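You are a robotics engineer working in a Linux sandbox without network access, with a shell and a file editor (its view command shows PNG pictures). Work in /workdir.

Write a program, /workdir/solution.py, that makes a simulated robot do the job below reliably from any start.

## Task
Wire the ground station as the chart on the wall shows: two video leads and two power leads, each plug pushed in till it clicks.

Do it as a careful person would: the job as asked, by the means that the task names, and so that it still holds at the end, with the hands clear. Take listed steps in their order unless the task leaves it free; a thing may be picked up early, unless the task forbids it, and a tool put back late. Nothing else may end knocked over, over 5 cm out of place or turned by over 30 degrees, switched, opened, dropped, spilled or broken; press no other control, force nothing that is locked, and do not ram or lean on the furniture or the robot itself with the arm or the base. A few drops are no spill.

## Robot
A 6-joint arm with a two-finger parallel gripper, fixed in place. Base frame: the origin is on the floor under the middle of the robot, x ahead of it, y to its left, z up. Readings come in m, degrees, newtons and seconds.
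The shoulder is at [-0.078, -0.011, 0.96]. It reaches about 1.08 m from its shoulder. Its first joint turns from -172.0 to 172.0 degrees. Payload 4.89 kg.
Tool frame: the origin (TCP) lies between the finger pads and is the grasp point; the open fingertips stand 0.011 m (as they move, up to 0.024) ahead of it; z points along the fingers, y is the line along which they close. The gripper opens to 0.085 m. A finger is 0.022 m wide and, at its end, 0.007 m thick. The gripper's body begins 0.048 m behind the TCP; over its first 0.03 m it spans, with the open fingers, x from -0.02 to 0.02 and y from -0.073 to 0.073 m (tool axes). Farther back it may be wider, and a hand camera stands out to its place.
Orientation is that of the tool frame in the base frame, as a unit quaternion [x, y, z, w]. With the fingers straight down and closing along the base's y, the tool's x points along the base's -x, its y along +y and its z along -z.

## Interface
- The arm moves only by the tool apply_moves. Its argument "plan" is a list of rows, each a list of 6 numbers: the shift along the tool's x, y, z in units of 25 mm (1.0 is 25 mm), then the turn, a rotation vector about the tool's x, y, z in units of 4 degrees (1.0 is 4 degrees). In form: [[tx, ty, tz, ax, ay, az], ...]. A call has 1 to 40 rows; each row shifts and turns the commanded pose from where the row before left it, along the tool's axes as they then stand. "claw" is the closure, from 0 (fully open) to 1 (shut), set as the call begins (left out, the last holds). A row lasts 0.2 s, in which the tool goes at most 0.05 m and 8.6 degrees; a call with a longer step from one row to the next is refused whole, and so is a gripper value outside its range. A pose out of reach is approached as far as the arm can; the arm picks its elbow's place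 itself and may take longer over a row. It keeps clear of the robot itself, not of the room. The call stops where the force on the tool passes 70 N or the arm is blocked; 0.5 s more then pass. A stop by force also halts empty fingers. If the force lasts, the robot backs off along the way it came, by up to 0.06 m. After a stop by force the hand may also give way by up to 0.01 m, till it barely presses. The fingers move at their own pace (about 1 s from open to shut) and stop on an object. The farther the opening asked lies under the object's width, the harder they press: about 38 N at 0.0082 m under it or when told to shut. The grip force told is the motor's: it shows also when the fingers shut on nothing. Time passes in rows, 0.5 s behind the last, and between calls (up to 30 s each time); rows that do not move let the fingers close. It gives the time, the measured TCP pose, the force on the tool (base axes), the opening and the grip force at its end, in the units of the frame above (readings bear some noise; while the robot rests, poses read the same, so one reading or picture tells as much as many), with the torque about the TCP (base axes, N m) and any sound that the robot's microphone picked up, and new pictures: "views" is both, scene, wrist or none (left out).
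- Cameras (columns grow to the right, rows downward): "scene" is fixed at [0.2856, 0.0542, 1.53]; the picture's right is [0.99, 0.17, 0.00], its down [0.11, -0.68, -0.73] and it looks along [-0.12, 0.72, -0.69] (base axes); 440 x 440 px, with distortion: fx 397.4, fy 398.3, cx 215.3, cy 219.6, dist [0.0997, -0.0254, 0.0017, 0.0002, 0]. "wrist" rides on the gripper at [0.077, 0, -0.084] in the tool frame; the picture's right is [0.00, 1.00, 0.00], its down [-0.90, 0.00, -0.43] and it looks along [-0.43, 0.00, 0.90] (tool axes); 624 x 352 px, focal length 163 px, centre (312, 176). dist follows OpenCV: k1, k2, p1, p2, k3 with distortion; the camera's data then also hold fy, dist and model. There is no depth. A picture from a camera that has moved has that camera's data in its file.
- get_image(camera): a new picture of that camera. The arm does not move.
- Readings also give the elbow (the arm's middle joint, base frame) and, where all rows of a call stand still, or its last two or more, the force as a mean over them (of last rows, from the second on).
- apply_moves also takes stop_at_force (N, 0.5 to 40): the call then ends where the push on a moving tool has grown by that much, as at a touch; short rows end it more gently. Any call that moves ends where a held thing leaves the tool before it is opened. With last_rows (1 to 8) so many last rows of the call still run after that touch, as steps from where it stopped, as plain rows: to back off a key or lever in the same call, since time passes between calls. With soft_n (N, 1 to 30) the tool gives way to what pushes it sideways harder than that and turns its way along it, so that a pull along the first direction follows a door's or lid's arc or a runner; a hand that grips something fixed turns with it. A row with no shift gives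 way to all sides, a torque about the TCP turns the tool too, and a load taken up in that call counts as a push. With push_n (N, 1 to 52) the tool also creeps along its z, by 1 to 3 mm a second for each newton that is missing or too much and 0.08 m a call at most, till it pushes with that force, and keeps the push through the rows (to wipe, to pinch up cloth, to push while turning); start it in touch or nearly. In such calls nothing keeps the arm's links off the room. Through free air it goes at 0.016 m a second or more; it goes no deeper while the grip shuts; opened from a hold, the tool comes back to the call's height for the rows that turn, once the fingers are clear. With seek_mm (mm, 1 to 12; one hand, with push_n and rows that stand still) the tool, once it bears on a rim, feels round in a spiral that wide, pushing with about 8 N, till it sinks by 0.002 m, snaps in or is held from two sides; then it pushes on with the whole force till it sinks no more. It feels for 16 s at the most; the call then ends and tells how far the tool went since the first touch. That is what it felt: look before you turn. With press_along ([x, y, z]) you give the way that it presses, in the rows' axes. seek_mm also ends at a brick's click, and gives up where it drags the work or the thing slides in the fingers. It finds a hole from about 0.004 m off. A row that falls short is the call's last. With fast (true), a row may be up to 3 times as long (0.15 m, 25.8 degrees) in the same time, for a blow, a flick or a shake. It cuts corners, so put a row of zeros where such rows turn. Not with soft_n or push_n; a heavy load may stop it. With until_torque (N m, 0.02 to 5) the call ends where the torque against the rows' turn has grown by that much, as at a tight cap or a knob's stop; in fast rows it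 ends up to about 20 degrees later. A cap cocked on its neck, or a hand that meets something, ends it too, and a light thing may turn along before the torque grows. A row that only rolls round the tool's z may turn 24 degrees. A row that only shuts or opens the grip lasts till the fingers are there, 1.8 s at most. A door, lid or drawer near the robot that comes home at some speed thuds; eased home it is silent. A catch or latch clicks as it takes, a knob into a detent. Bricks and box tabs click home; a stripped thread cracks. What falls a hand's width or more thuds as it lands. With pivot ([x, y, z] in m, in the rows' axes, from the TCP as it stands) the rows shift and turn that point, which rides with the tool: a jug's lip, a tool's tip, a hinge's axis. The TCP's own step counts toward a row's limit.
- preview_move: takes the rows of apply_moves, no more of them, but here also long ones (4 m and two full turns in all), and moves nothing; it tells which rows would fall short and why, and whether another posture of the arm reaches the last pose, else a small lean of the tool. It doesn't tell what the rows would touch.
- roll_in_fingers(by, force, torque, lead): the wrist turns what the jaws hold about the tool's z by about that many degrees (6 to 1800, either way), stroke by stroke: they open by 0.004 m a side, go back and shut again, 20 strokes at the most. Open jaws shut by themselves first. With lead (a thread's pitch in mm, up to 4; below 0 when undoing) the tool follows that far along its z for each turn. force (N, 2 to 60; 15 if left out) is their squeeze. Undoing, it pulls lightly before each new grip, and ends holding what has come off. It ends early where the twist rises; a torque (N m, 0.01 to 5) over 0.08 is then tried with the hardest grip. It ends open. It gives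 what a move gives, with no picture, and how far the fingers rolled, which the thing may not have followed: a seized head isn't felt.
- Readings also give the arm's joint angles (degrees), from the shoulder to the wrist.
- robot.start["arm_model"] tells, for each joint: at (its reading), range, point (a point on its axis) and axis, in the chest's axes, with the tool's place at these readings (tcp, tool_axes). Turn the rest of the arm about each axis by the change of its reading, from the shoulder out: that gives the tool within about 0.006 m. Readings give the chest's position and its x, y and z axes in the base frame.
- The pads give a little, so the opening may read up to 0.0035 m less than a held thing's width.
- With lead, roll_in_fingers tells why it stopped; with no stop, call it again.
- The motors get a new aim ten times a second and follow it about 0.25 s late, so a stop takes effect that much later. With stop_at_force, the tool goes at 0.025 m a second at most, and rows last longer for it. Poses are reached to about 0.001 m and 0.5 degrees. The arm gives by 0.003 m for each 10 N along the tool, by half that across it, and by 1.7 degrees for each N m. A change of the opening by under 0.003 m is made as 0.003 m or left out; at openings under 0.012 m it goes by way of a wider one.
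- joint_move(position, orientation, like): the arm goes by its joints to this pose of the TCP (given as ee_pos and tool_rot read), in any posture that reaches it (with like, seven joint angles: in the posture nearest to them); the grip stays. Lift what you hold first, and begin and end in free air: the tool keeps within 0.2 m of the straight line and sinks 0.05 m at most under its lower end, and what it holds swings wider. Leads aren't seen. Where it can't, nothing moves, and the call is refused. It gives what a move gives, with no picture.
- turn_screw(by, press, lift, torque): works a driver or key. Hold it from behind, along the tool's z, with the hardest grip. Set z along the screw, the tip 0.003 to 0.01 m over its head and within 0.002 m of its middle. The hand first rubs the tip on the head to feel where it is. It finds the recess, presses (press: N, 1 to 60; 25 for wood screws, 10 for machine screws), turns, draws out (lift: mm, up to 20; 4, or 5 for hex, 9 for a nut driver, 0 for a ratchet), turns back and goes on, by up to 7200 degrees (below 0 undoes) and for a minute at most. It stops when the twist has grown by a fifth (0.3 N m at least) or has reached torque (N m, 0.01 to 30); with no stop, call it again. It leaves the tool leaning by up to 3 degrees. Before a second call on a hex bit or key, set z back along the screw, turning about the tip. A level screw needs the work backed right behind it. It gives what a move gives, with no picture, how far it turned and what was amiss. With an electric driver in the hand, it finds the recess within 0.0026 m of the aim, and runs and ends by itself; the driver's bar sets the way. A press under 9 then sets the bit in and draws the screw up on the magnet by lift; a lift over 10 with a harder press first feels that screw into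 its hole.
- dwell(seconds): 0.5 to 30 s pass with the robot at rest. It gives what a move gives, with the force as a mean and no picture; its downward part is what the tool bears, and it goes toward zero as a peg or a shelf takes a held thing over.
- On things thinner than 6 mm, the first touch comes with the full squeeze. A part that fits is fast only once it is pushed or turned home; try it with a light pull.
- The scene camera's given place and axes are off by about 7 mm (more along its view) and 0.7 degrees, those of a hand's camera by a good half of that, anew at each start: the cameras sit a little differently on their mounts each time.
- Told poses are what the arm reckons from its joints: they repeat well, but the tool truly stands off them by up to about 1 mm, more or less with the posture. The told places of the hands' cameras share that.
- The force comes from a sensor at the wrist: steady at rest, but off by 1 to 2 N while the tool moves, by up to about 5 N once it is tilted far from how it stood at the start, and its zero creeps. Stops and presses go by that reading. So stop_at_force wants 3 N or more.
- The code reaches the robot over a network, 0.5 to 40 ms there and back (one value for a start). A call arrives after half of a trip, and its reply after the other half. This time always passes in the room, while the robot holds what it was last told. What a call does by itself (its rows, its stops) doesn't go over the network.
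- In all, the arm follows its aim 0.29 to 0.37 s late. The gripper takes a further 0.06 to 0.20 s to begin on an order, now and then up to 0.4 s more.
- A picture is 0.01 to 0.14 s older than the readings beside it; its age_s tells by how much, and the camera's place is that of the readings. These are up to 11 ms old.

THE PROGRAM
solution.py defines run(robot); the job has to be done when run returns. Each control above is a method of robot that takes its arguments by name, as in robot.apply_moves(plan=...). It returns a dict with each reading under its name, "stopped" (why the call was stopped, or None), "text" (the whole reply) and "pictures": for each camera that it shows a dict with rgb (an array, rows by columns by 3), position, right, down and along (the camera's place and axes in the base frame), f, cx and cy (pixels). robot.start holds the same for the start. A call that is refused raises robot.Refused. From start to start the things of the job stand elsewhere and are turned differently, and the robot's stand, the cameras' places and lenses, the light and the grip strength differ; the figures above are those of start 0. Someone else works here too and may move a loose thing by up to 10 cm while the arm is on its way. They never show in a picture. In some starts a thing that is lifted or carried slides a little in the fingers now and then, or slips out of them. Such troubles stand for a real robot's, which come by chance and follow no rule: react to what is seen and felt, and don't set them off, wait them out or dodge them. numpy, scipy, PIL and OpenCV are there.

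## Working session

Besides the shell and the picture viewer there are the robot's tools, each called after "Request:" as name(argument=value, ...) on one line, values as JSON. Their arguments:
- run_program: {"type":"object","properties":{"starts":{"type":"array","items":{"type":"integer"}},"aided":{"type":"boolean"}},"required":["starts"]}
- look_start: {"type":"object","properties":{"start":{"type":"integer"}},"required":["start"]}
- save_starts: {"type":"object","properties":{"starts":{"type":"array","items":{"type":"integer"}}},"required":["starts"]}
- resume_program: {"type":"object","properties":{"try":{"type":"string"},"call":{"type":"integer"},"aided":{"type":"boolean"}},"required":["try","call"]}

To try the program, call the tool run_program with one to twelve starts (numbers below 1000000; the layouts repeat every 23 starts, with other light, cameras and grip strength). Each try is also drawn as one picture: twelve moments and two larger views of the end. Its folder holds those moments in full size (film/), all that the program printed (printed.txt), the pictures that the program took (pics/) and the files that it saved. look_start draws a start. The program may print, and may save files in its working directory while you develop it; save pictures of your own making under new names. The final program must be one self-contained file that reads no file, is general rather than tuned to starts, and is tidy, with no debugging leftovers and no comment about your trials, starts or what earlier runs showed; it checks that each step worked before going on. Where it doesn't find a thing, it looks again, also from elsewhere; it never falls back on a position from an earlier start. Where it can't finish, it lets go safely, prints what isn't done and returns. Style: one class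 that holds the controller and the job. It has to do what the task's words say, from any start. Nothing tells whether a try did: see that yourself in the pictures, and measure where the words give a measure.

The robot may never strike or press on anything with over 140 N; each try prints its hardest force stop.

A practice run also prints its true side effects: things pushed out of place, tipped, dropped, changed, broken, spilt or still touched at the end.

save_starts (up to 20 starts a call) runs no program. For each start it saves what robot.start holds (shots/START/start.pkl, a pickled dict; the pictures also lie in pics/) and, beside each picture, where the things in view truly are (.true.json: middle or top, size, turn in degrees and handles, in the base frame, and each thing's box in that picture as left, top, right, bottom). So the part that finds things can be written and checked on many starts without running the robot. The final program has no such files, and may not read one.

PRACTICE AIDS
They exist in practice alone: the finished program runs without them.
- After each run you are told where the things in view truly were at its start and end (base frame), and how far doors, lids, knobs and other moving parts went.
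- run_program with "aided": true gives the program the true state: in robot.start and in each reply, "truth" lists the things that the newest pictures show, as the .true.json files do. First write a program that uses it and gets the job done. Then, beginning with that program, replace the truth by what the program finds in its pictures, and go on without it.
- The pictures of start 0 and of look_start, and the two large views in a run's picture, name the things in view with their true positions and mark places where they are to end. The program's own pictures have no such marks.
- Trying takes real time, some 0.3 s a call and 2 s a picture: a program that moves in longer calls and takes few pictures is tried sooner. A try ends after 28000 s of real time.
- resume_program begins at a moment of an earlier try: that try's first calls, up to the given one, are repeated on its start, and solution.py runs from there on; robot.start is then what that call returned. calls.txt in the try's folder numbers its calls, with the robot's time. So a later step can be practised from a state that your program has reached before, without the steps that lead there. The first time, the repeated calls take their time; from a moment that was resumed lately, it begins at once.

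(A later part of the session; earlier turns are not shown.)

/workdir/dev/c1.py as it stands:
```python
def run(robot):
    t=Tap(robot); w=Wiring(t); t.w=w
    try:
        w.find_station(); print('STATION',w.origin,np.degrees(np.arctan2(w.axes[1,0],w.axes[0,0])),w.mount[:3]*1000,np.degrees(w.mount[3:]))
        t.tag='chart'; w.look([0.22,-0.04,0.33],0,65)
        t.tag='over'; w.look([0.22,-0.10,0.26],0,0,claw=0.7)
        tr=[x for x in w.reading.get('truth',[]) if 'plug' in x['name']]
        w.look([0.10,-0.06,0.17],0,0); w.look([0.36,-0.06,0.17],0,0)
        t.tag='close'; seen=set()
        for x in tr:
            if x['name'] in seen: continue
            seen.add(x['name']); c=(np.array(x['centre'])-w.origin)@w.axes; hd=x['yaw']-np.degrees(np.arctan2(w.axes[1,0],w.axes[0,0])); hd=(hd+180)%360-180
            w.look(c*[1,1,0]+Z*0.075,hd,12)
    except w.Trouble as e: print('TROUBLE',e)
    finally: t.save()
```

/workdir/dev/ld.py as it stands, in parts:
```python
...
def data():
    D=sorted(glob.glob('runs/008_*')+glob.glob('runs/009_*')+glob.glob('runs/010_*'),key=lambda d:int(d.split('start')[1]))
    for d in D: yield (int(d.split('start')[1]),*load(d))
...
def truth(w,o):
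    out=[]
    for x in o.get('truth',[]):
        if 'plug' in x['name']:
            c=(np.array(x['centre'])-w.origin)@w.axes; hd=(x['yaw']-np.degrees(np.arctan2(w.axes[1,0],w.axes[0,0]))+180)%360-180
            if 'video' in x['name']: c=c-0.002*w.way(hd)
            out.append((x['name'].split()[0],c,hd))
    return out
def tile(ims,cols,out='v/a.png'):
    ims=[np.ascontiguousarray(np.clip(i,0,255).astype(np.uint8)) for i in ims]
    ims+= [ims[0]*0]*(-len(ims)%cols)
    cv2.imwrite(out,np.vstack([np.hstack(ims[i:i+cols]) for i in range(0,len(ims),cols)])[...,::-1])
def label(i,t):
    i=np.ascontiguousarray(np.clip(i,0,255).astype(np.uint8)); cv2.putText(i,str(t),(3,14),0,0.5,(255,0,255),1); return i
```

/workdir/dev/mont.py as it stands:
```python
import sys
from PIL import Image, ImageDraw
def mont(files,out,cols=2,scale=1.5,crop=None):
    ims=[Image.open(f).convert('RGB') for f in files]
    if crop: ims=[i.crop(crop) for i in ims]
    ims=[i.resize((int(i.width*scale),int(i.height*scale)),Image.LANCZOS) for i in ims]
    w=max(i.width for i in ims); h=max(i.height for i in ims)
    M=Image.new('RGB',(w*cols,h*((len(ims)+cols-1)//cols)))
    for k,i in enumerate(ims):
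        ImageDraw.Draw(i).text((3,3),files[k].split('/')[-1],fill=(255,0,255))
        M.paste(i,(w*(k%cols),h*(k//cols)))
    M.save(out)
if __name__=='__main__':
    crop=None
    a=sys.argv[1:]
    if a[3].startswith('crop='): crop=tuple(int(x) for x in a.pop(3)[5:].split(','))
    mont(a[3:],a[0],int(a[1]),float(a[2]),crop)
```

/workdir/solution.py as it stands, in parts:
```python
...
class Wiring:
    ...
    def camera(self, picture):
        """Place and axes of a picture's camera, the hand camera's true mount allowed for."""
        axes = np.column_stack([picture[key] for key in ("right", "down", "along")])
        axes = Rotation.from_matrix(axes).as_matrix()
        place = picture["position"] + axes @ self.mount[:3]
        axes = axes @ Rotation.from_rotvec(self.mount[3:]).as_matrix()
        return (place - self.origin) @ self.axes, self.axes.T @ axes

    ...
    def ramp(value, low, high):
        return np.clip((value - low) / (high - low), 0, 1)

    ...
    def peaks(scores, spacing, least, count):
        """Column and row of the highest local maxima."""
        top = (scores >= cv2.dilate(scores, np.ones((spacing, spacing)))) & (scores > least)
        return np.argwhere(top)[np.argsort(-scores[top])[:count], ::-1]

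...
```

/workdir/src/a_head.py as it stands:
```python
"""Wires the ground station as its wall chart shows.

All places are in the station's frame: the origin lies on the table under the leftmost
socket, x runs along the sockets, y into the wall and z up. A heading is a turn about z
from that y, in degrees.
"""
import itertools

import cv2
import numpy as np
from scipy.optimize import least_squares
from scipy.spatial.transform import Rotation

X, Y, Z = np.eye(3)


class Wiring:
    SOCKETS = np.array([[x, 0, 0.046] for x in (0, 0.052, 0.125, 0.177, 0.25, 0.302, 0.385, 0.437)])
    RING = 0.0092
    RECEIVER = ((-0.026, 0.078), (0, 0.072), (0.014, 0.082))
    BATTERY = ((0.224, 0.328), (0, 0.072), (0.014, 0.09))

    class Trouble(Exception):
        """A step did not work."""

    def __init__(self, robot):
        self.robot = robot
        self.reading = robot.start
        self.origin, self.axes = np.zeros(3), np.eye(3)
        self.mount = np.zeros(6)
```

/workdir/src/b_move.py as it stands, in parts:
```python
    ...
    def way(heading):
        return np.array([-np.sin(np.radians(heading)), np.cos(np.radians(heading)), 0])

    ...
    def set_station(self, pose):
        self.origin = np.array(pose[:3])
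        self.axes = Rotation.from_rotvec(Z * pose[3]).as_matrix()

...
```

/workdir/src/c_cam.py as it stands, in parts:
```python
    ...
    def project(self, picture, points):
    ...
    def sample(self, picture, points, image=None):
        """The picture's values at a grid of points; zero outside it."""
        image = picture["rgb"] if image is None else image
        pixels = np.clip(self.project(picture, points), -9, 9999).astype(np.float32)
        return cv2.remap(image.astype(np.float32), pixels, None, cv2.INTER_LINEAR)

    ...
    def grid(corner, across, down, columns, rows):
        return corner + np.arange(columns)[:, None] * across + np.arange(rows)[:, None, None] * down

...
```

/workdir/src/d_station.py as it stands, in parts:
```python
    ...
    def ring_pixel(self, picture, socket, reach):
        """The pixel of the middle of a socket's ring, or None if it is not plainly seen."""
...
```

View /workdir/v/a.png

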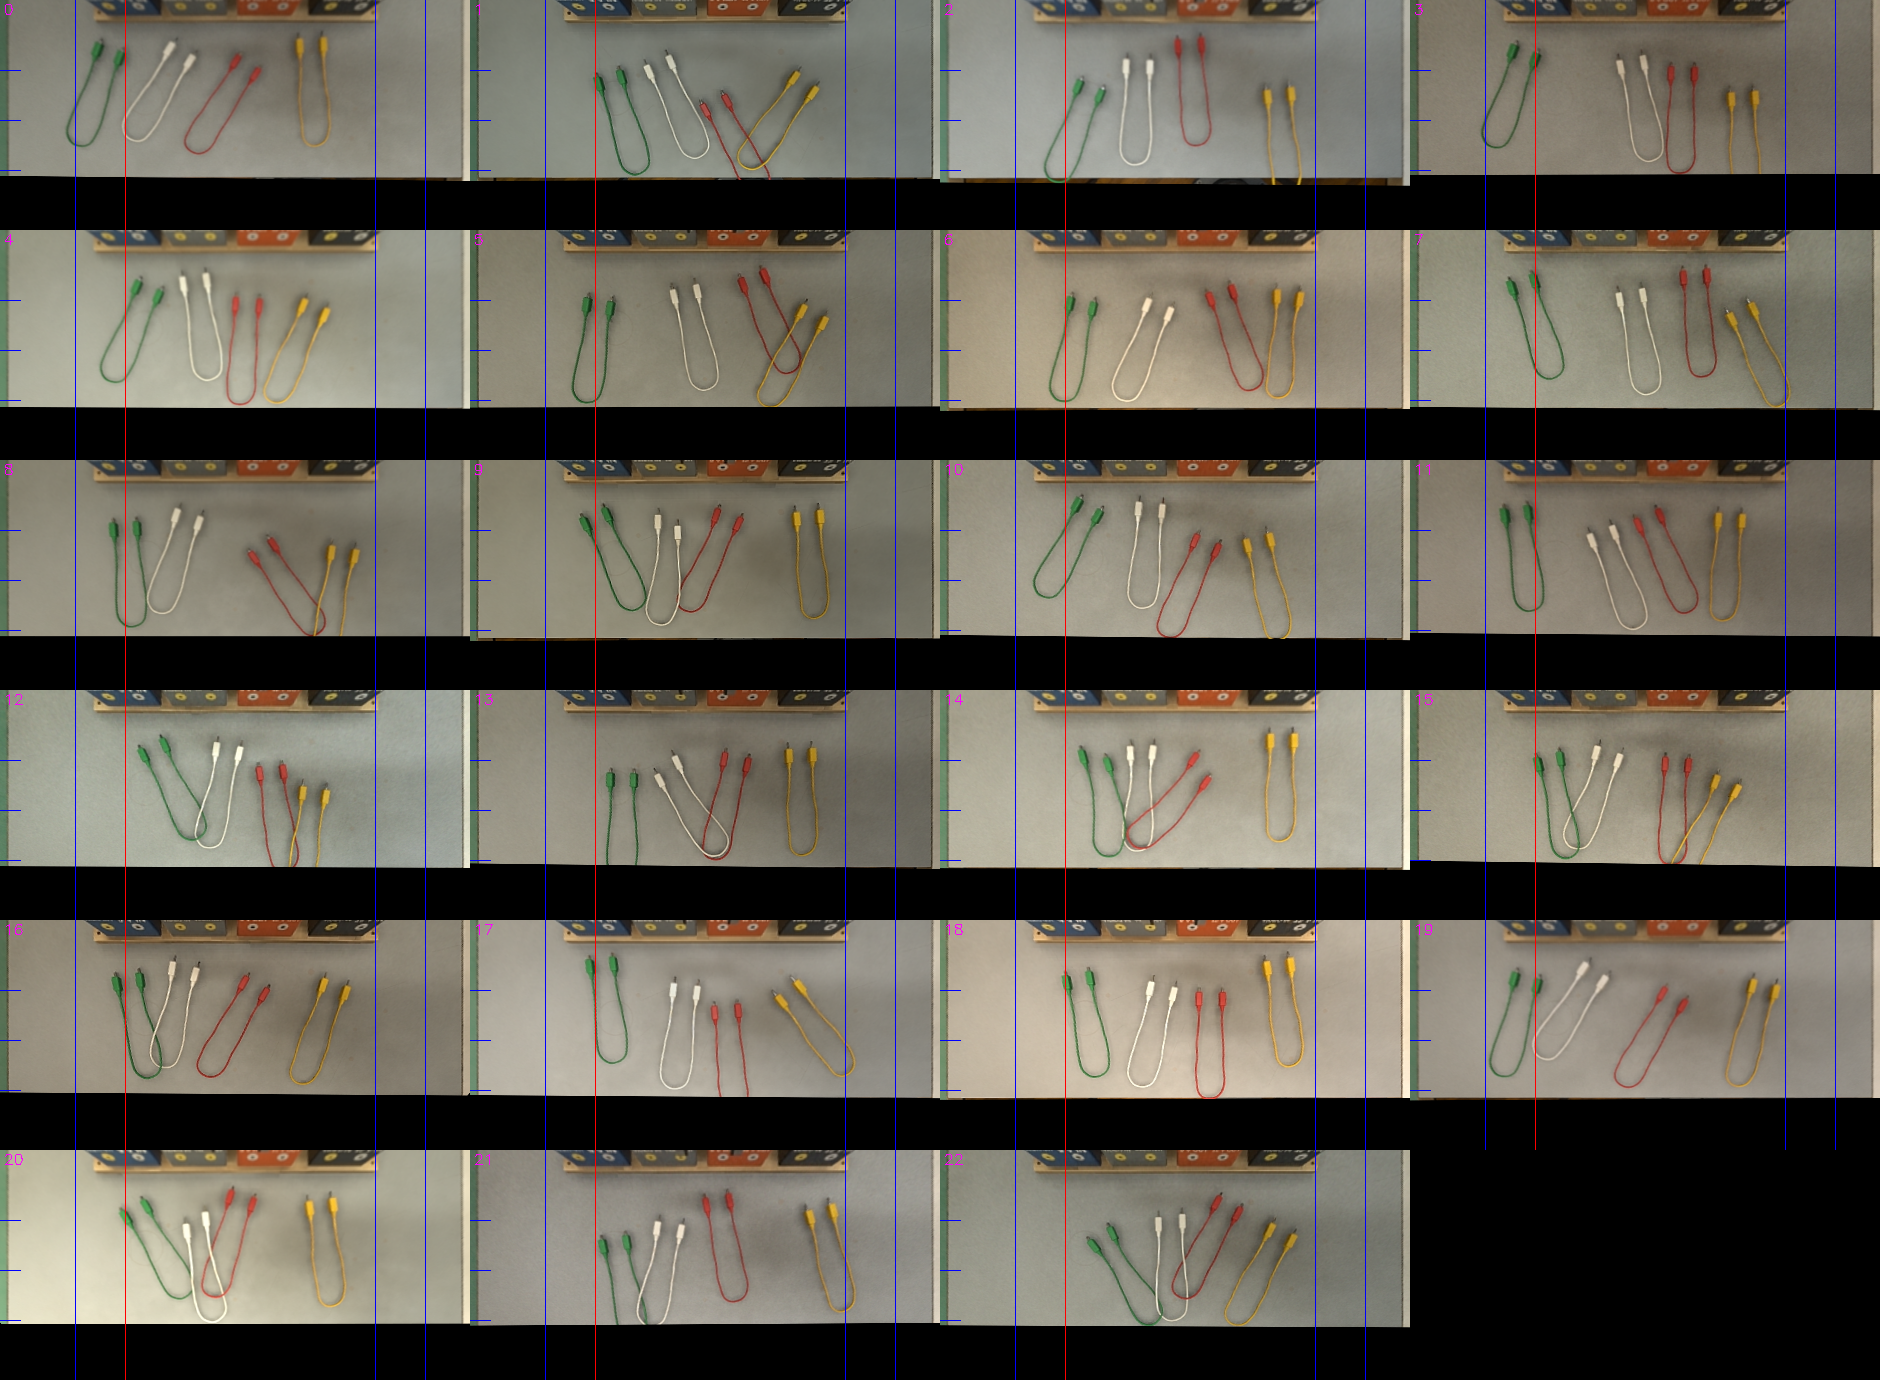

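View /workdir/v/b.png

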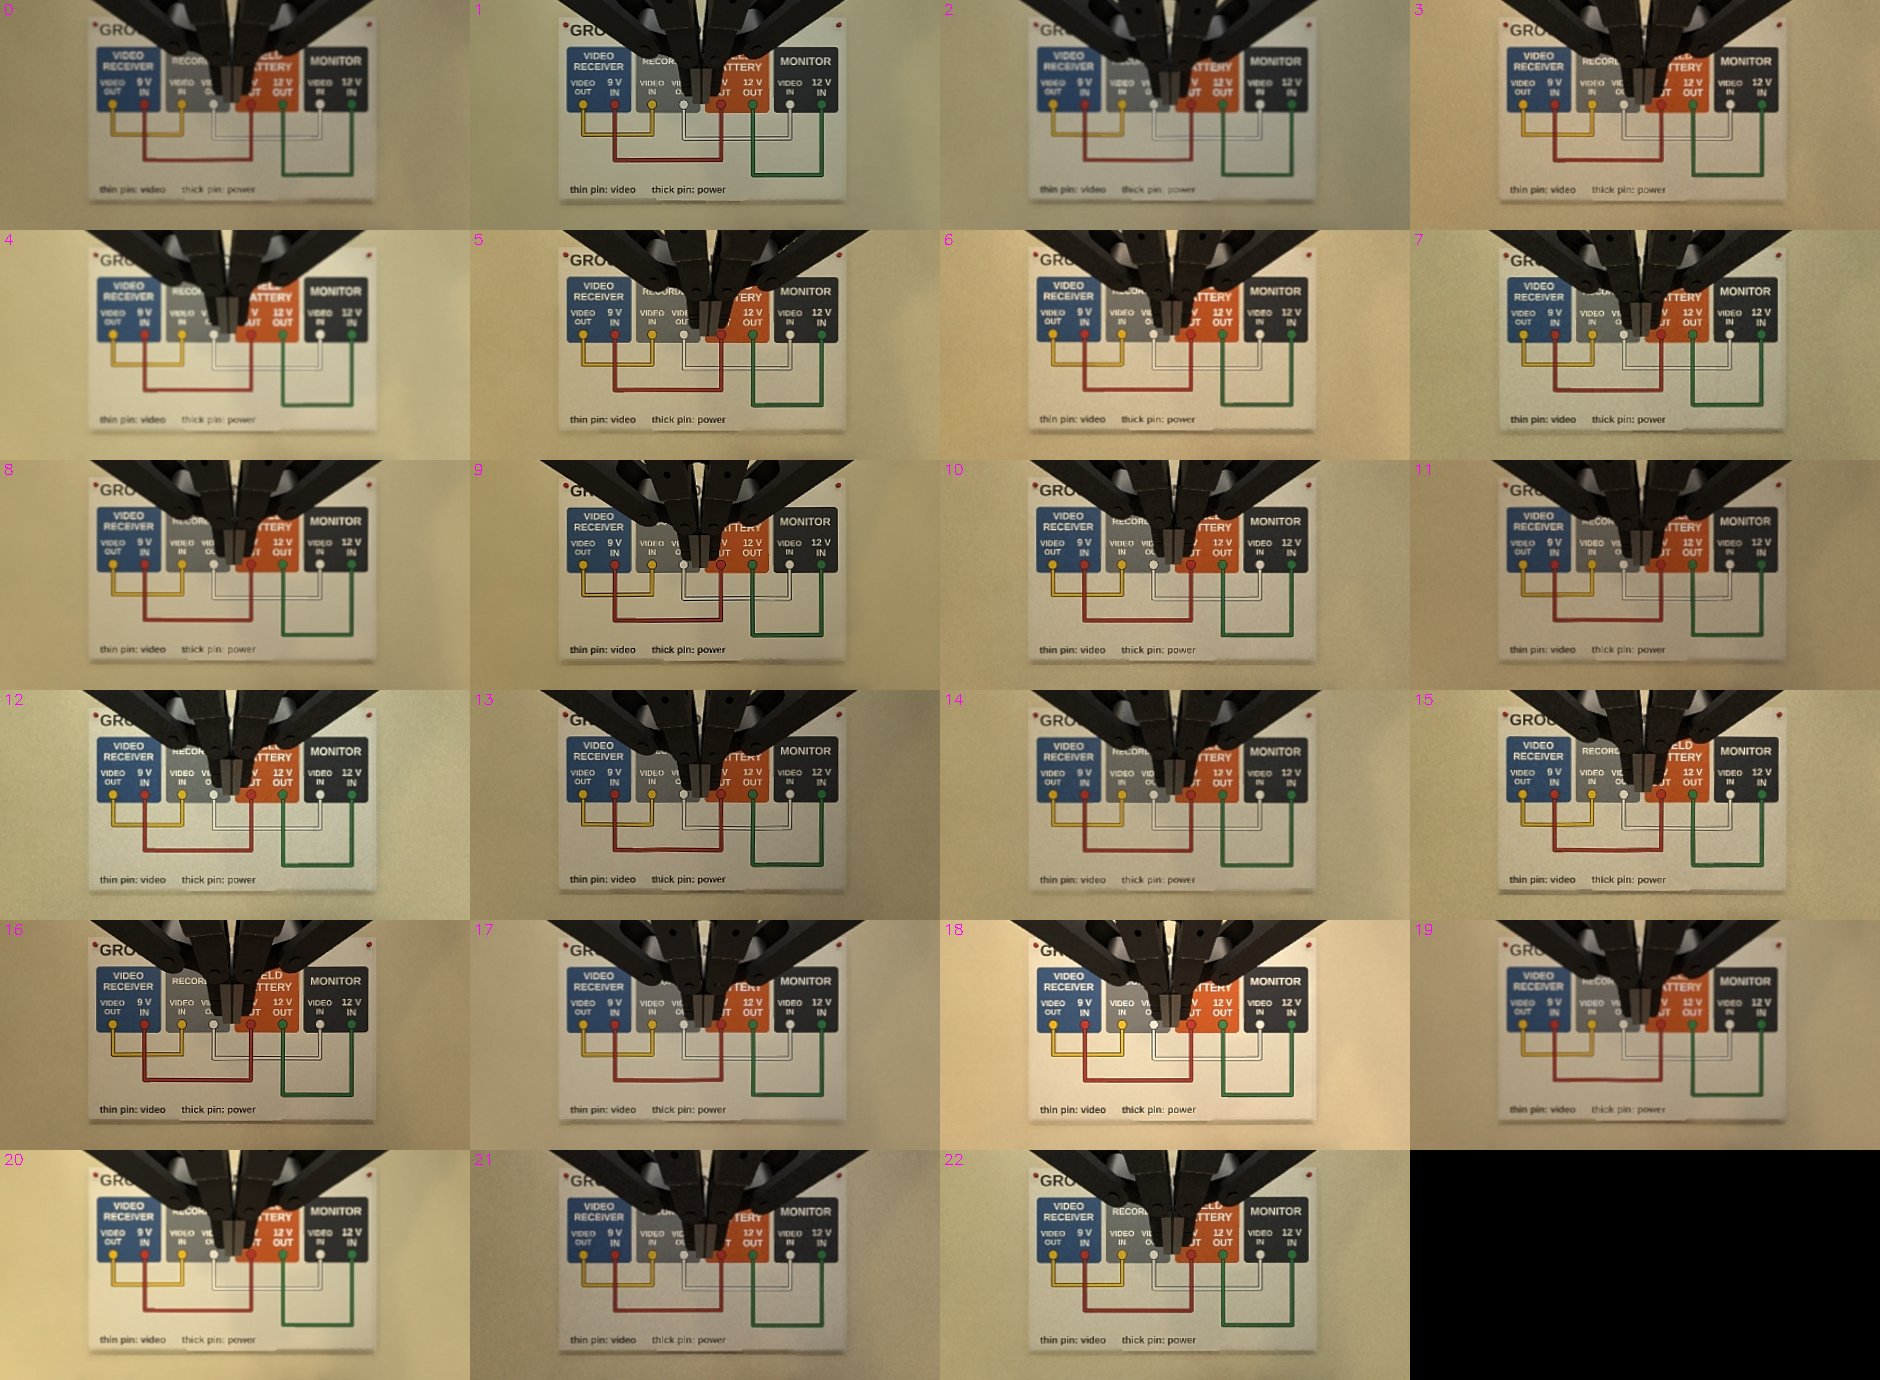

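```bash
cd /workdir; cat > dev/t7.py <<'E'
from ld import *
ims=[]; Q={}
for s,w,L in data():
    for n,k,o in L:
        if o.get('tag')!='close': continue
        p=o['pictures']['wrist']; pl=(np.array(o['ee_pos'])-w.origin)@w.axes
        c,ce,hd=min(truth(w,o),key=lambda t:np.linalg.norm(t[1][:2]-pl[:2])); a=w.way(hd); r=np.cross(a,Z)
        ce=ce*[1,1,0]+Z*0.0065
        I=w.sample(p,w.grid(ce+a*0.04-r*0.025,r*.00045,-a*.00045,112,200)); ims.append(label(I,s))
        top=w.sample(p,w.grid(ce+Z*0.0065+a*0.008-r*0.002,r*.001,-a*.001,5,16)).mean((0,1)); B=np.median(I.reshape(-1,3),0)
        Q.setdefault(c,[]).append(np.r_[top/B,B])
tile(ims,16)
for c in Q: q=np.array(Q[c]); print(c,q.min(0).round(2),q.mean(0).round(2),q.max(0).round(2))
E
python3 dev/t7.py; python3 dev/mont.py v/b.png 3 1 runs/009_start{1,2,3}/pics/002_wrist.png runs/010_start{12,14,19,20}/pics/000_scene.png 2>&1 | tail -1; ls runs/009_start1/pics
```

```text
yellow [ 1.29  1.02  0.12 92.12 92.61 75.83] [  1.44   1.14   0.18 119.32 112.98  93.44] [  1.62   1.28   0.25 153.5  147.66 122.97]
white [ 1.24  1.19  1.09 97.78 94.63 84.52] [  1.44   1.37   1.27 118.5  114.19 101.1 ] [  1.66   1.59   1.48 156.6  144.92 131.22]
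red [ 1.    0.31  0.25 88.34 81.42 74.16] [  1.15   0.36   0.29 117.66 105.64  93.14] [  1.29   0.4    0.34 173.47 148.   129.28]
green [ 0.33  0.74  0.4  81.88 79.98 70.72] [  0.39   0.89   0.49 108.69 105.43  91.21] [  0.45   0.98   0.57 141.45 136.96 119.88]
FileNotFoundError: [Errno 2] No such file or directory: 'runs/010_start19/pics/000_scene.png'
000_scene.json
000_scene.png
000_wrist.json
000_wrist.png
001_scene.json
001_scene.png
002_wrist.json
002_wrist.png
003_wrist.json
003_wrist.png
005_wrist.json
005_wrist.png
006_wrist.json
006_wrist.png
007_wrist.json
007_wrist.png
009_wrist.json
009_wrist.png
010_wrist.json
010_wrist.png
011_wrist.json
011_wrist.png
013_wrist.json
013_wrist.png
014_wrist.json
014_wrist.png
015_wrist.json
015_wrist.png
017_wrist.json
017_wrist.png
018_wrist.json
018_wrist.png
019_wrist.json
019_wrist.png
021_wrist.json
021_wrist.png
```

View /workdir/v/a.png

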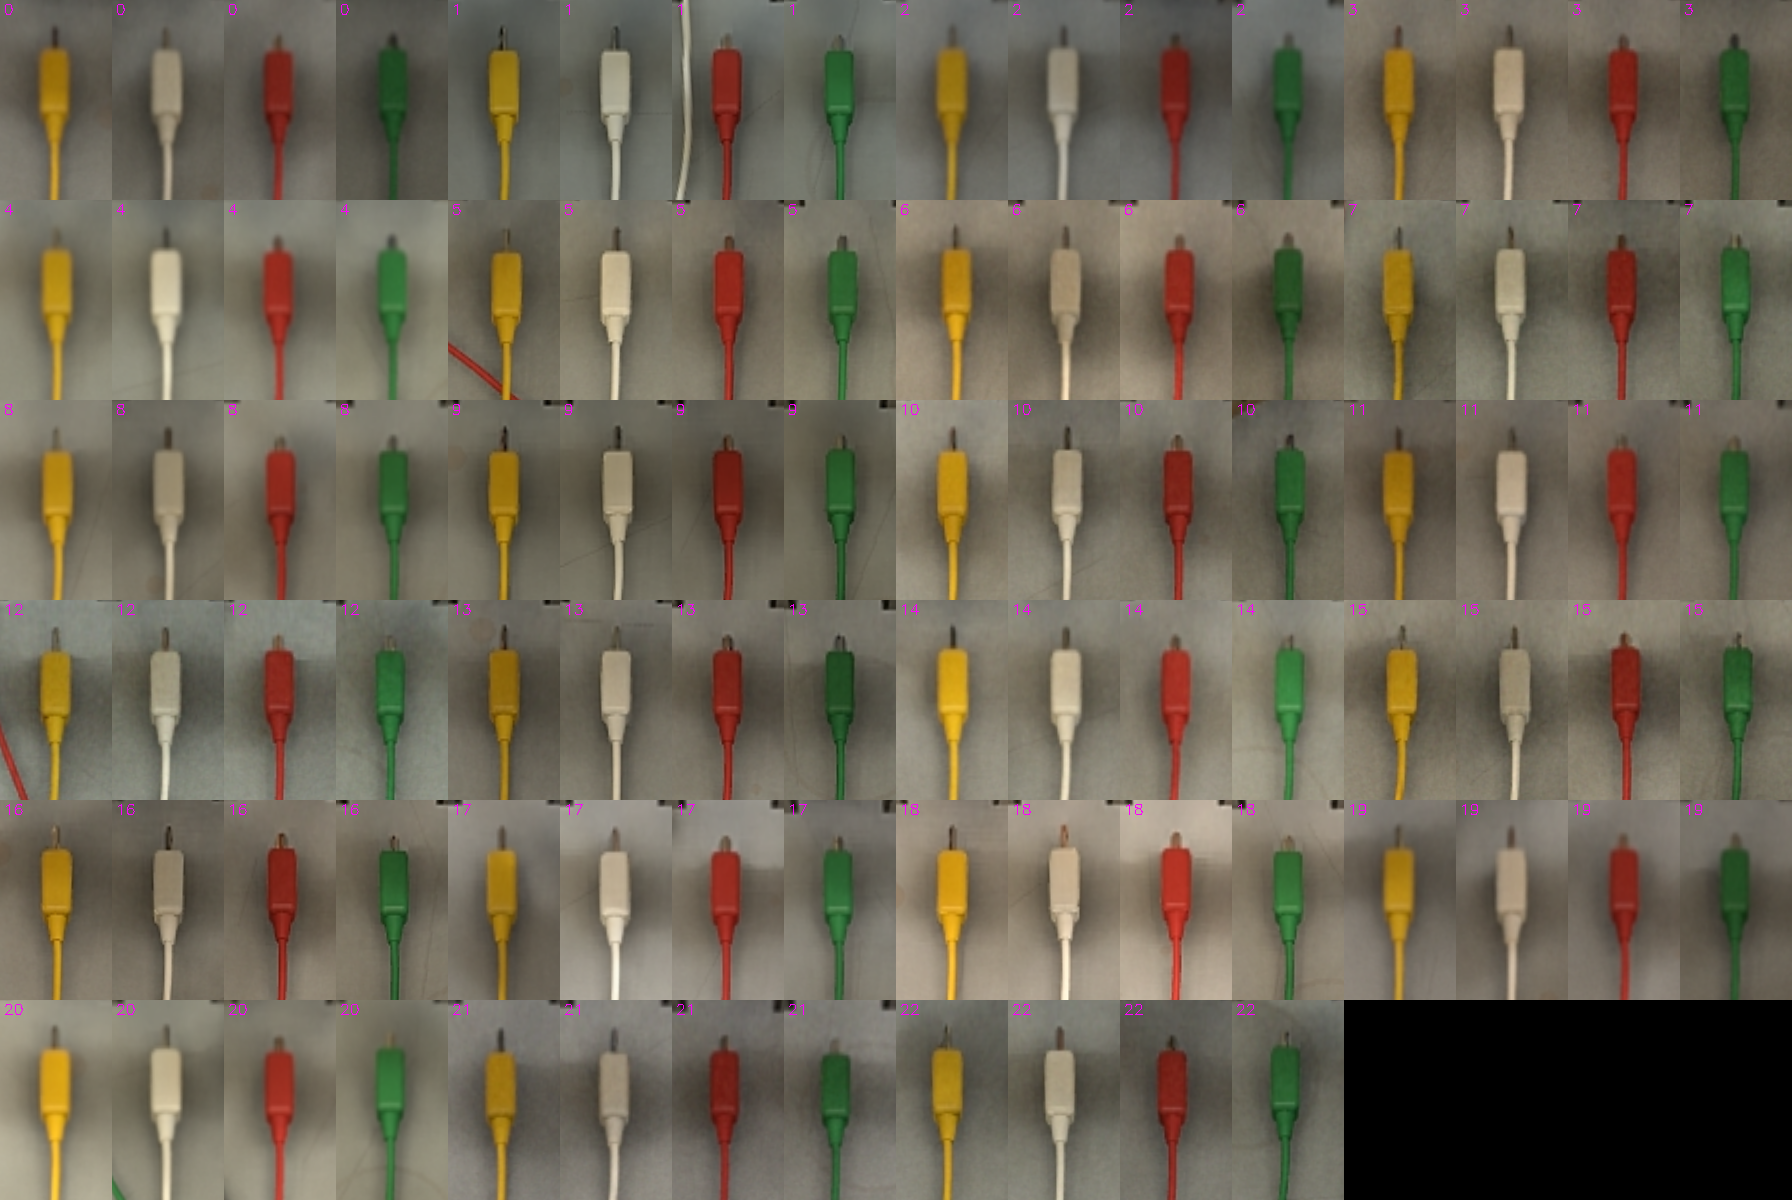

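```bash
cd /workdir; cat > src/e_plugs.py <<'E'
    # ---- seeing the leads

    def tints(self, rgb, ground):
        """How far each pixel has each lead's colour, judged against a grey ground."""
        ratio = (rgb + 2) / (ground + 2)
        chroma = ratio - ratio.mean(-1, keepdims=True)
        size = np.linalg.norm(chroma, axis=-1) + 1e-6
        maps = {"white": self.ramp(ratio.min(-1), 1.03, 1.3) * self.ramp(size, 0.34, 0.24)}
        for colour, tint in self.TINTS.items():
            tint = np.array(tint) - np.mean(tint)
            share = chroma @ tint / np.linalg.norm(tint)
            maps[colour] = np.clip(share / np.linalg.norm(tint), 0, 1.2) * self.ramp(share / size, 0.88, 0.95)
        return maps

    def table_maps(self, picture, points):
        """The leads' colours on a grid over the table, and where that grid shows the table."""
        rgb = self.sample(picture, points)
        pitch = np.linalg.norm(points[0, 1] - points[0, 0])
        ground = cv2.medianBlur(rgb.astype(np.uint8), int(0.025 / pitch) * 2 + 1).astype(np.float32)
        lit = ground.min(-1) > 35
        ratio = ground / np.median(ground[lit], 0) if lit.any() else ground
        table = (ratio.min(-1) > 0.4) & (np.ptp(ratio, axis=-1) < 0.25 * ratio.max(-1)) & (rgb.max(-1) > 22)
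        return {colour: tint * table for colour, tint in self.tints(rgb, ground).items()}, table

    def outline(self, eye, points, plug, blur):
        """A soft silhouette of a plug (x, y, z, heading, pitch), seen from an eye against points."""
        axes = Rotation.from_euler("xz", [plug[4], plug[3]], degrees=True).as_matrix()
        rays = (points - eye) @ axes
        start = (eye - plug[:3]) @ axes
        heights = np.linspace(-0.0045, 0.0045, 5).reshape(-1, 1, 1)
        reach = (heights - start[2]) / rays[..., 2]
        x, y = start[0] + reach * rays[..., 0], start[1] + reach * rays[..., 1]
        side, end = np.abs(x) - 0.0045, np.abs(y) - 0.012
        body = np.hypot(np.maximum(side, 0), np.maximum(end, 0)) + np.minimum(np.maximum(side, end), 0) - 0.002
        radius = np.interp(y, [-0.0245, -0.0235, -0.014], [0.002, 0.0028, 0.0045])
        tail = np.maximum(np.hypot(x, heights) - radius, y)
        return 0.5 - 0.5 * np.tanh(np.minimum(body, tail).min(0) / blur)

    def fit_plug(self, picture, colour, guess, headings=()):
        """Fits a lying plug near a guess. Returns its pose and how well it matches, 0 to 1."""
        points = self.grid(guess[:3] - [0.055, 0.055, 0], X * 0.001, Y * 0.001, 111, 111)
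        maps, table = self.table_maps(picture, points)
        inner = np.s_[17:-17, 17:-17]
        points, seen = points[inner], maps.pop(colour)[inner]
        weight = table[inner] * np.clip(1 - 2 * sum(maps.values())[inner], 0, 1)
        weight = weight * self.ramp(np.linalg.norm(points - guess[:3], axis=-1), 0.038, 0.032)
        eye = self.camera(picture)[0]
        blur = 0.007 * np.linalg.norm(eye - guess[:3])

        def misfit(values):
            model = self.outline(eye, points, np.r_[values[:2], guess[2], values[2], guess[4]], blur)
            gain = (model * seen * weight).sum() / ((model * model * weight).sum() + 1e-6)
            return ((gain * model - seen) * weight).ravel()

        first = min(([*guess[:2], heading] for heading in [guess[3], *headings]),
                    key=lambda values: np.square(misfit(values)).sum())
        fit = least_squares(misfit, first, x_scale=[0.001, 0.001, 3], ftol=1e-3, xtol=None, max_nfev=15)
        plug = np.r_[fit.x[:2], guess[2], (fit.x[2] + 180) % 360 - 180, guess[4]]
        near = self.outline(eye, points, plug, 0.006) * weight
        model = self.outline(eye, points, plug, blur)
        spread = np.cov(model.ravel(), seen.ravel(), aweights=np.sqrt(near).ravel() + 1e-9)
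        strength = self.ramp(spread[0, 1] / (spread[0, 0] + 1e-9), 0.15, 0.4)
        return plug, strength * spread[0, 1] / np.sqrt(spread[0, 0] * spread[1, 1] + 1e-12)

    def loose_plugs(self, picture, colour):
        """The plugs of one colour that lie on the table, the best match first."""
        points = self.grid(np.array([-0.26, -0.36, self.LYING]), X * 0.002, Y * 0.002, 480, 172)
        blobs = cv2.GaussianBlur(self.table_maps(picture, points)[0][colour], (0, 0), 2.5)
        found = []
        for column, row in self.peaks(blobs, 11, 0.55 * blobs.max() + 0.02, 6):
            guess = np.r_[points[row, column], 0, 0]
            plug = self.fit_plug(picture, colour, guess, range(20, 360, 20))[0]
            found.append(self.fit_plug(picture, colour, plug, [plug[3] + 180]))
        return found

E
python3 - <<'E'
s=open('src/a_head.py').read()
s=s.replace('''
    class Trouble''','''    TINTS = {"yellow": (1.44, 1.14, 0.18), "red": (1.15, 0.36, 0.29), "green": (0.39, 0.89, 0.49)}
    LYING = 0.0065

    class Trouble''')
open('src/a_head.py','w').write(s)
E
cat > dev/build.sh <<'E'
cd /workdir; cat src/*.py dev/dbg.py $1 > solution.py
E
sh dev/build.sh dev/c1.py
cat > dev/t8.py <<'E'
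from ld import *
E=[];t0=time.time();n=0
for s,w,L in data():
    o=[o for n_,k,o in L if o.get('tag')=='over'][0]; T=truth(w,o); p=o['pictures']['wrist']; line=''
    for c in ('yellow','white','red','green'):
        F=w.loose_plugs(p,c); n+=1
        for pl,sc in F:
            t=min([t for t in T if t[0]==c],key=lambda t:np.linalg.norm(t[1][:2]-pl[:2])); e=(pl[:2]-t[1][:2])*1000; dh=(pl[3]-t[2]+180)%360-180
            if np.linalg.norm(e)<8: E.append([*e,dh,sc]); line+=' %s%.2f'%(c[0],sc)+('' if abs(dh)<6 else '(dh %.0f)'%dh)
            else: line+=' [X%s%.2f]'%(c[0],sc)
    print(s,line)
E=np.array(E); print(len(E),E.mean(0),E.std(0),abs(E).max(0),(time.time()-t0)/n)
E=[]
for s,w,L in data():
    for n,k,o in L:
        if o.get('tag')!='close': continue
        p=o['pictures']['wrist']; pl=(np.array(o['ee_pos'])-w.origin)@w.axes
        c,ce,hd=min(truth(w,o),key=lambda t:np.linalg.norm(t[1][:2]-pl[:2])); a=w.way(hd); r=np.cross(a,Z)
        pl,sc=w.fit_plug(p,c,np.r_[ce[:2]+np.random.randn(2)*.002,w.LYING,hd+np.random.randn()*4,0]); e=(pl[:3]-ce)*1000
        E.append([e@r,e@a,pl[3]-hd,sc,ce[2]*1000])
E=np.array(E).reshape(-1,4,5); print(E.mean(0).round(2),E.std(0).round(2),E[...,3].min(0),abs(E).max(0).round(2),sep='\n')
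E
python3 dev/t8.py
```

```text
0  y0.96 y0.96 w0.93 w0.94 [Xw0.79] r0.97 r0.98 g0.95 g0.94
1  y0.97 y0.97 w0.93 w0.91 [Xw0.78] r0.99 r0.99 g0.97 g0.97
2  y0.97 y0.97 w0.96 w0.93 [Xw0.82] r0.98 r0.96 g0.95 g0.95
3  y0.97 y0.97 w0.96 w0.95 [Xw0.90] r0.98 r0.98 g0.95 g0.95
4  y0.96 y0.97 w0.96 w0.95 [Xw0.85] r0.99 r0.98 g0.95 g0.95
5  y0.97 y0.97 w0.94 w0.94 [Xw0.83] r0.97 r0.98 g0.96 g0.96
6  y0.96 y0.97 w0.94 w0.95 [Xw0.83] [Xw0.61] r0.97 r0.97 g0.95 g0.96
7  y0.97 y0.98 w0.94 w0.94 [Xw0.86] r0.97 r0.98 g0.96 g0.95
8  y0.97 y0.97 w0.94 w0.92 [Xw0.76] r0.98 r0.98 g0.95 g0.95
9  y0.97 y0.97 w0.91 w0.90 [Xw0.63] r0.99 r0.99 g0.97 g0.97
10  y0.98 y0.98 w0.92 w0.93 [Xw0.72] r0.98 r0.99 g0.96 g0.96
11  y0.97 y0.97 w0.95 w0.94 [Xw0.89] r0.98 r0.98 g0.95 g0.95
12  y0.97 y0.97 [Xw0.89] w0.94 w0.95 r0.98 r0.98 g0.97 g0.97
13  y0.97 y0.97 w0.93 w0.91 [Xw0.75] r0.98 r0.99 g0.97 g0.97
14  y0.97 y0.97 w0.95 w0.93 [Xw0.85] r0.98 r0.98 g0.97 g0.96
15  y0.97 y0.97 w0.91 w0.93 [Xw0.86] r0.98 r0.98 g0.96 g0.96
16  y0.96 y0.97 w0.91 [Xw0.86] w0.88 r0.99 r0.99 g0.96 g0.96
17  y0.97 y0.97 w0.93 w0.94 [Xw0.71] r0.98 r0.99 g0.96 g0.95
18  y0.97 y0.97 w0.94 w0.94 [Xw0.78] r0.98 r0.99 g0.96 g0.97
19  y0.96 y0.96 w0.93 w0.94 [Xw0.86] r0.98 r0.98 g0.95 g0.95
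20  y0.97 y0.97 w0.95 w0.94 [Xw0.75] r0.97 r0.98 g0.96 g0.96
21  y0.96 y0.96 w0.92 w0.94 [Xw0.87] [Xw0.69] r0.97 r0.97 g0.96 g0.96
22  y0.97 y0.97 w0.94 w0.94 [Xw0.87] [Xw0.60] r0.98 r0.98 g0.97 g0.97
184 [-0.33679039 -0.12518525  0.35925004  0.96049631] [1.04405659 0.70444472 1.57653665 0.01943595] [2.72211256 2.39159887 3.93120495 0.98898092] 0.2980531842812248
[[-0.14 -0.22  0.38  0.98  5.05]
 [-0.19 -0.43  0.49  0.93  5.05]
 [-0.3   0.19  0.38  0.98  5.05]
 [-0.14 -0.02  0.41  0.98  5.05]]
[[0.83 0.51 0.31 0.   0.51]
 [0.85 0.76 0.4  0.04 0.51]
 [0.79 0.5  0.31 0.   0.51]
 [0.78 0.66 0.28 0.   0.51]]
[0.97500787 0.84070247 0.97370772 0.97191215]
[[2.08 1.21 0.9  0.99 5.93]
 [1.89 2.63 1.29 0.96 5.93]
 [1.71 1.22 0.9  0.99 5.93]
 [2.07 2.04 0.88 0.99 5.93]]
```

```bash
cd /workdir; cat > dev/t9.py <<'E'
from ld import *
D=[]
for s,w,L in data():
    P=[o['pictures']['wrist'] for n,k,o in L[1:] if o.get('tag') in('','close','over') and 'wrist' in o.get('pictures',{})]
    nc=len([1 for n,k,o in L[1:] if o.get('tag')=='' and 'wrist' in o.get('pictures',{})])
    seen=[(k,i,w.ring_pixel(p,so,0.003)) for k,p in enumerate(P) for i,so in enumerate(w.SOCKETS)]; seen=[x for x in seen if x[2] is not None]
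    D.append((s,w,P,seen,nc))
def fit(w,P,seen,usef=False,useS=False,prior=1):
    keep=(w.origin.copy(),w.axes.copy(),w.mount.copy()); S0=w.SOCKETS
    def f(v):
        w.set_station(v[:4]); w.mount=v[4:10]; e=[]
        S=S0+np.r_[0,v[11:18]][:,None]*X*useS
        for k in set(x[0] for x in seen):
            p=dict(P[k]); p['f']*=1+v[10]*usef; u=w.project(p,S)
            e+=[u[i]-px for kk,i,px in seen if kk==k]
        return np.concatenate(e+[w.mount*[30,30,30,20,20,20]*prior,v[10:]*0.5])
    r=least_squares(f,np.r_[w.origin,np.arctan2(w.axes[1,0],w.axes[0,0]),w.mount,np.zeros(8)],loss='soft_l1',f_scale=.3,x_scale=.01)
    w.origin,w.axes,w.mount=keep; return r
g=0.05/2**.5
for name,kw,allv in (('base',{},0),('f',dict(usef=True),0),('S',dict(useS=True),0),('all views',{},1),('all f',dict(usef=True),1)):
    out=[];res={}
    for s,w,P,seen,nc in D:
        se=[x for x in seen if allv or x[0]<nc]; r=fit(w,P,se,**kw); v=r.x
        out.append([((v[0]-0.1257+g/2)%g-g/2)*1000,((v[1]-0.891+g/2)%g-g/2)*1000,(v[2]-.74)*1000,np.degrees(v[3])+45,v[10]*100,r.fun[:-14].std(),len(se),*(v[11:]*1000)])
        se=sorted(se,key=lambda x:x[0])
        for x,e in zip(se,r.fun[:-14].reshape(-1,2)): res.setdefault(x[0]-nc,[]).append(e)
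    out=np.array(out); print(name,out.mean(0).round(2),out.std(0).round(2),sep='\n')
    if name=='base': print({k:(len(v),np.mean(v,0).round(2),np.std(v,0).round(2)) for k,v in res.items()})
E
python3 dev/t9.py
```

```text
base
[ 0.12  0.01  0.95 -0.01  0.    0.12 41.52  0.    0.    0.    0.    0.    0.    0.  ]
[0.7  0.45 0.51 0.04 0.   0.03 6.51 0.   0.   0.   0.   0.   0.   0.  ]
{-7: (78, array([-0.  , -0.01]), array([0.07, 0.09])), -6: (173, array([-0.01, -0.05]), array([0.11, 0.08])), -5: (114, array([-0.03,  0.03]), array([0.11, 0.11])), -4: (136, array([-0.03,  0.04]), array([0.12, 0.12])), -3: (184, array([ 0.03, -0.01]), array([0.17, 0.09])), -2: (120, array([0.01, 0.01]), array([0.13, 0.15])), -1: (143, array([ 0.02, -0.01]), array([0.14, 0.11])), -8: (7, array([-0.07,  0.04]), array([0.03, 0.04]))}
f
[ 0.12  0.01  0.96 -0.01  0.01  0.12 41.52  0.    0.    0.    0.    0.    0.    0.  ]
[0.69 0.46 0.54 0.04 0.16 0.03 6.51 0.   0.   0.   0.   0.   0.   0.  ]
S
[ 0.07  0.03  0.98 -0.01 -0.    0.1  41.52 -0.04  0.03  0.01  0.08  0.07  0.13  0.09]
[0.69 0.42 0.54 0.05 0.   0.03 6.51 0.08 0.13 0.19 0.24 0.26 0.28 0.31]
all views
[ 0.08  0.08  0.93 -0.02  0.    0.13 66.43  0.    0.    0.    0.    0.    0.    0.  ]
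[ 0.64  0.44  0.41  0.04  0.    0.03 11.24  0.    0.    0.    0.    0.    0.    0.  ]
all f
[ 0.07  0.08  0.93 -0.01  0.    0.13 66.43  0.    0.    0.    0.    0.    0.    0.  ]
[ 0.63  0.46  0.42  0.04  0.17  0.03 11.24  0.    0.    0.    0.    0.    0.    0.  ]
```

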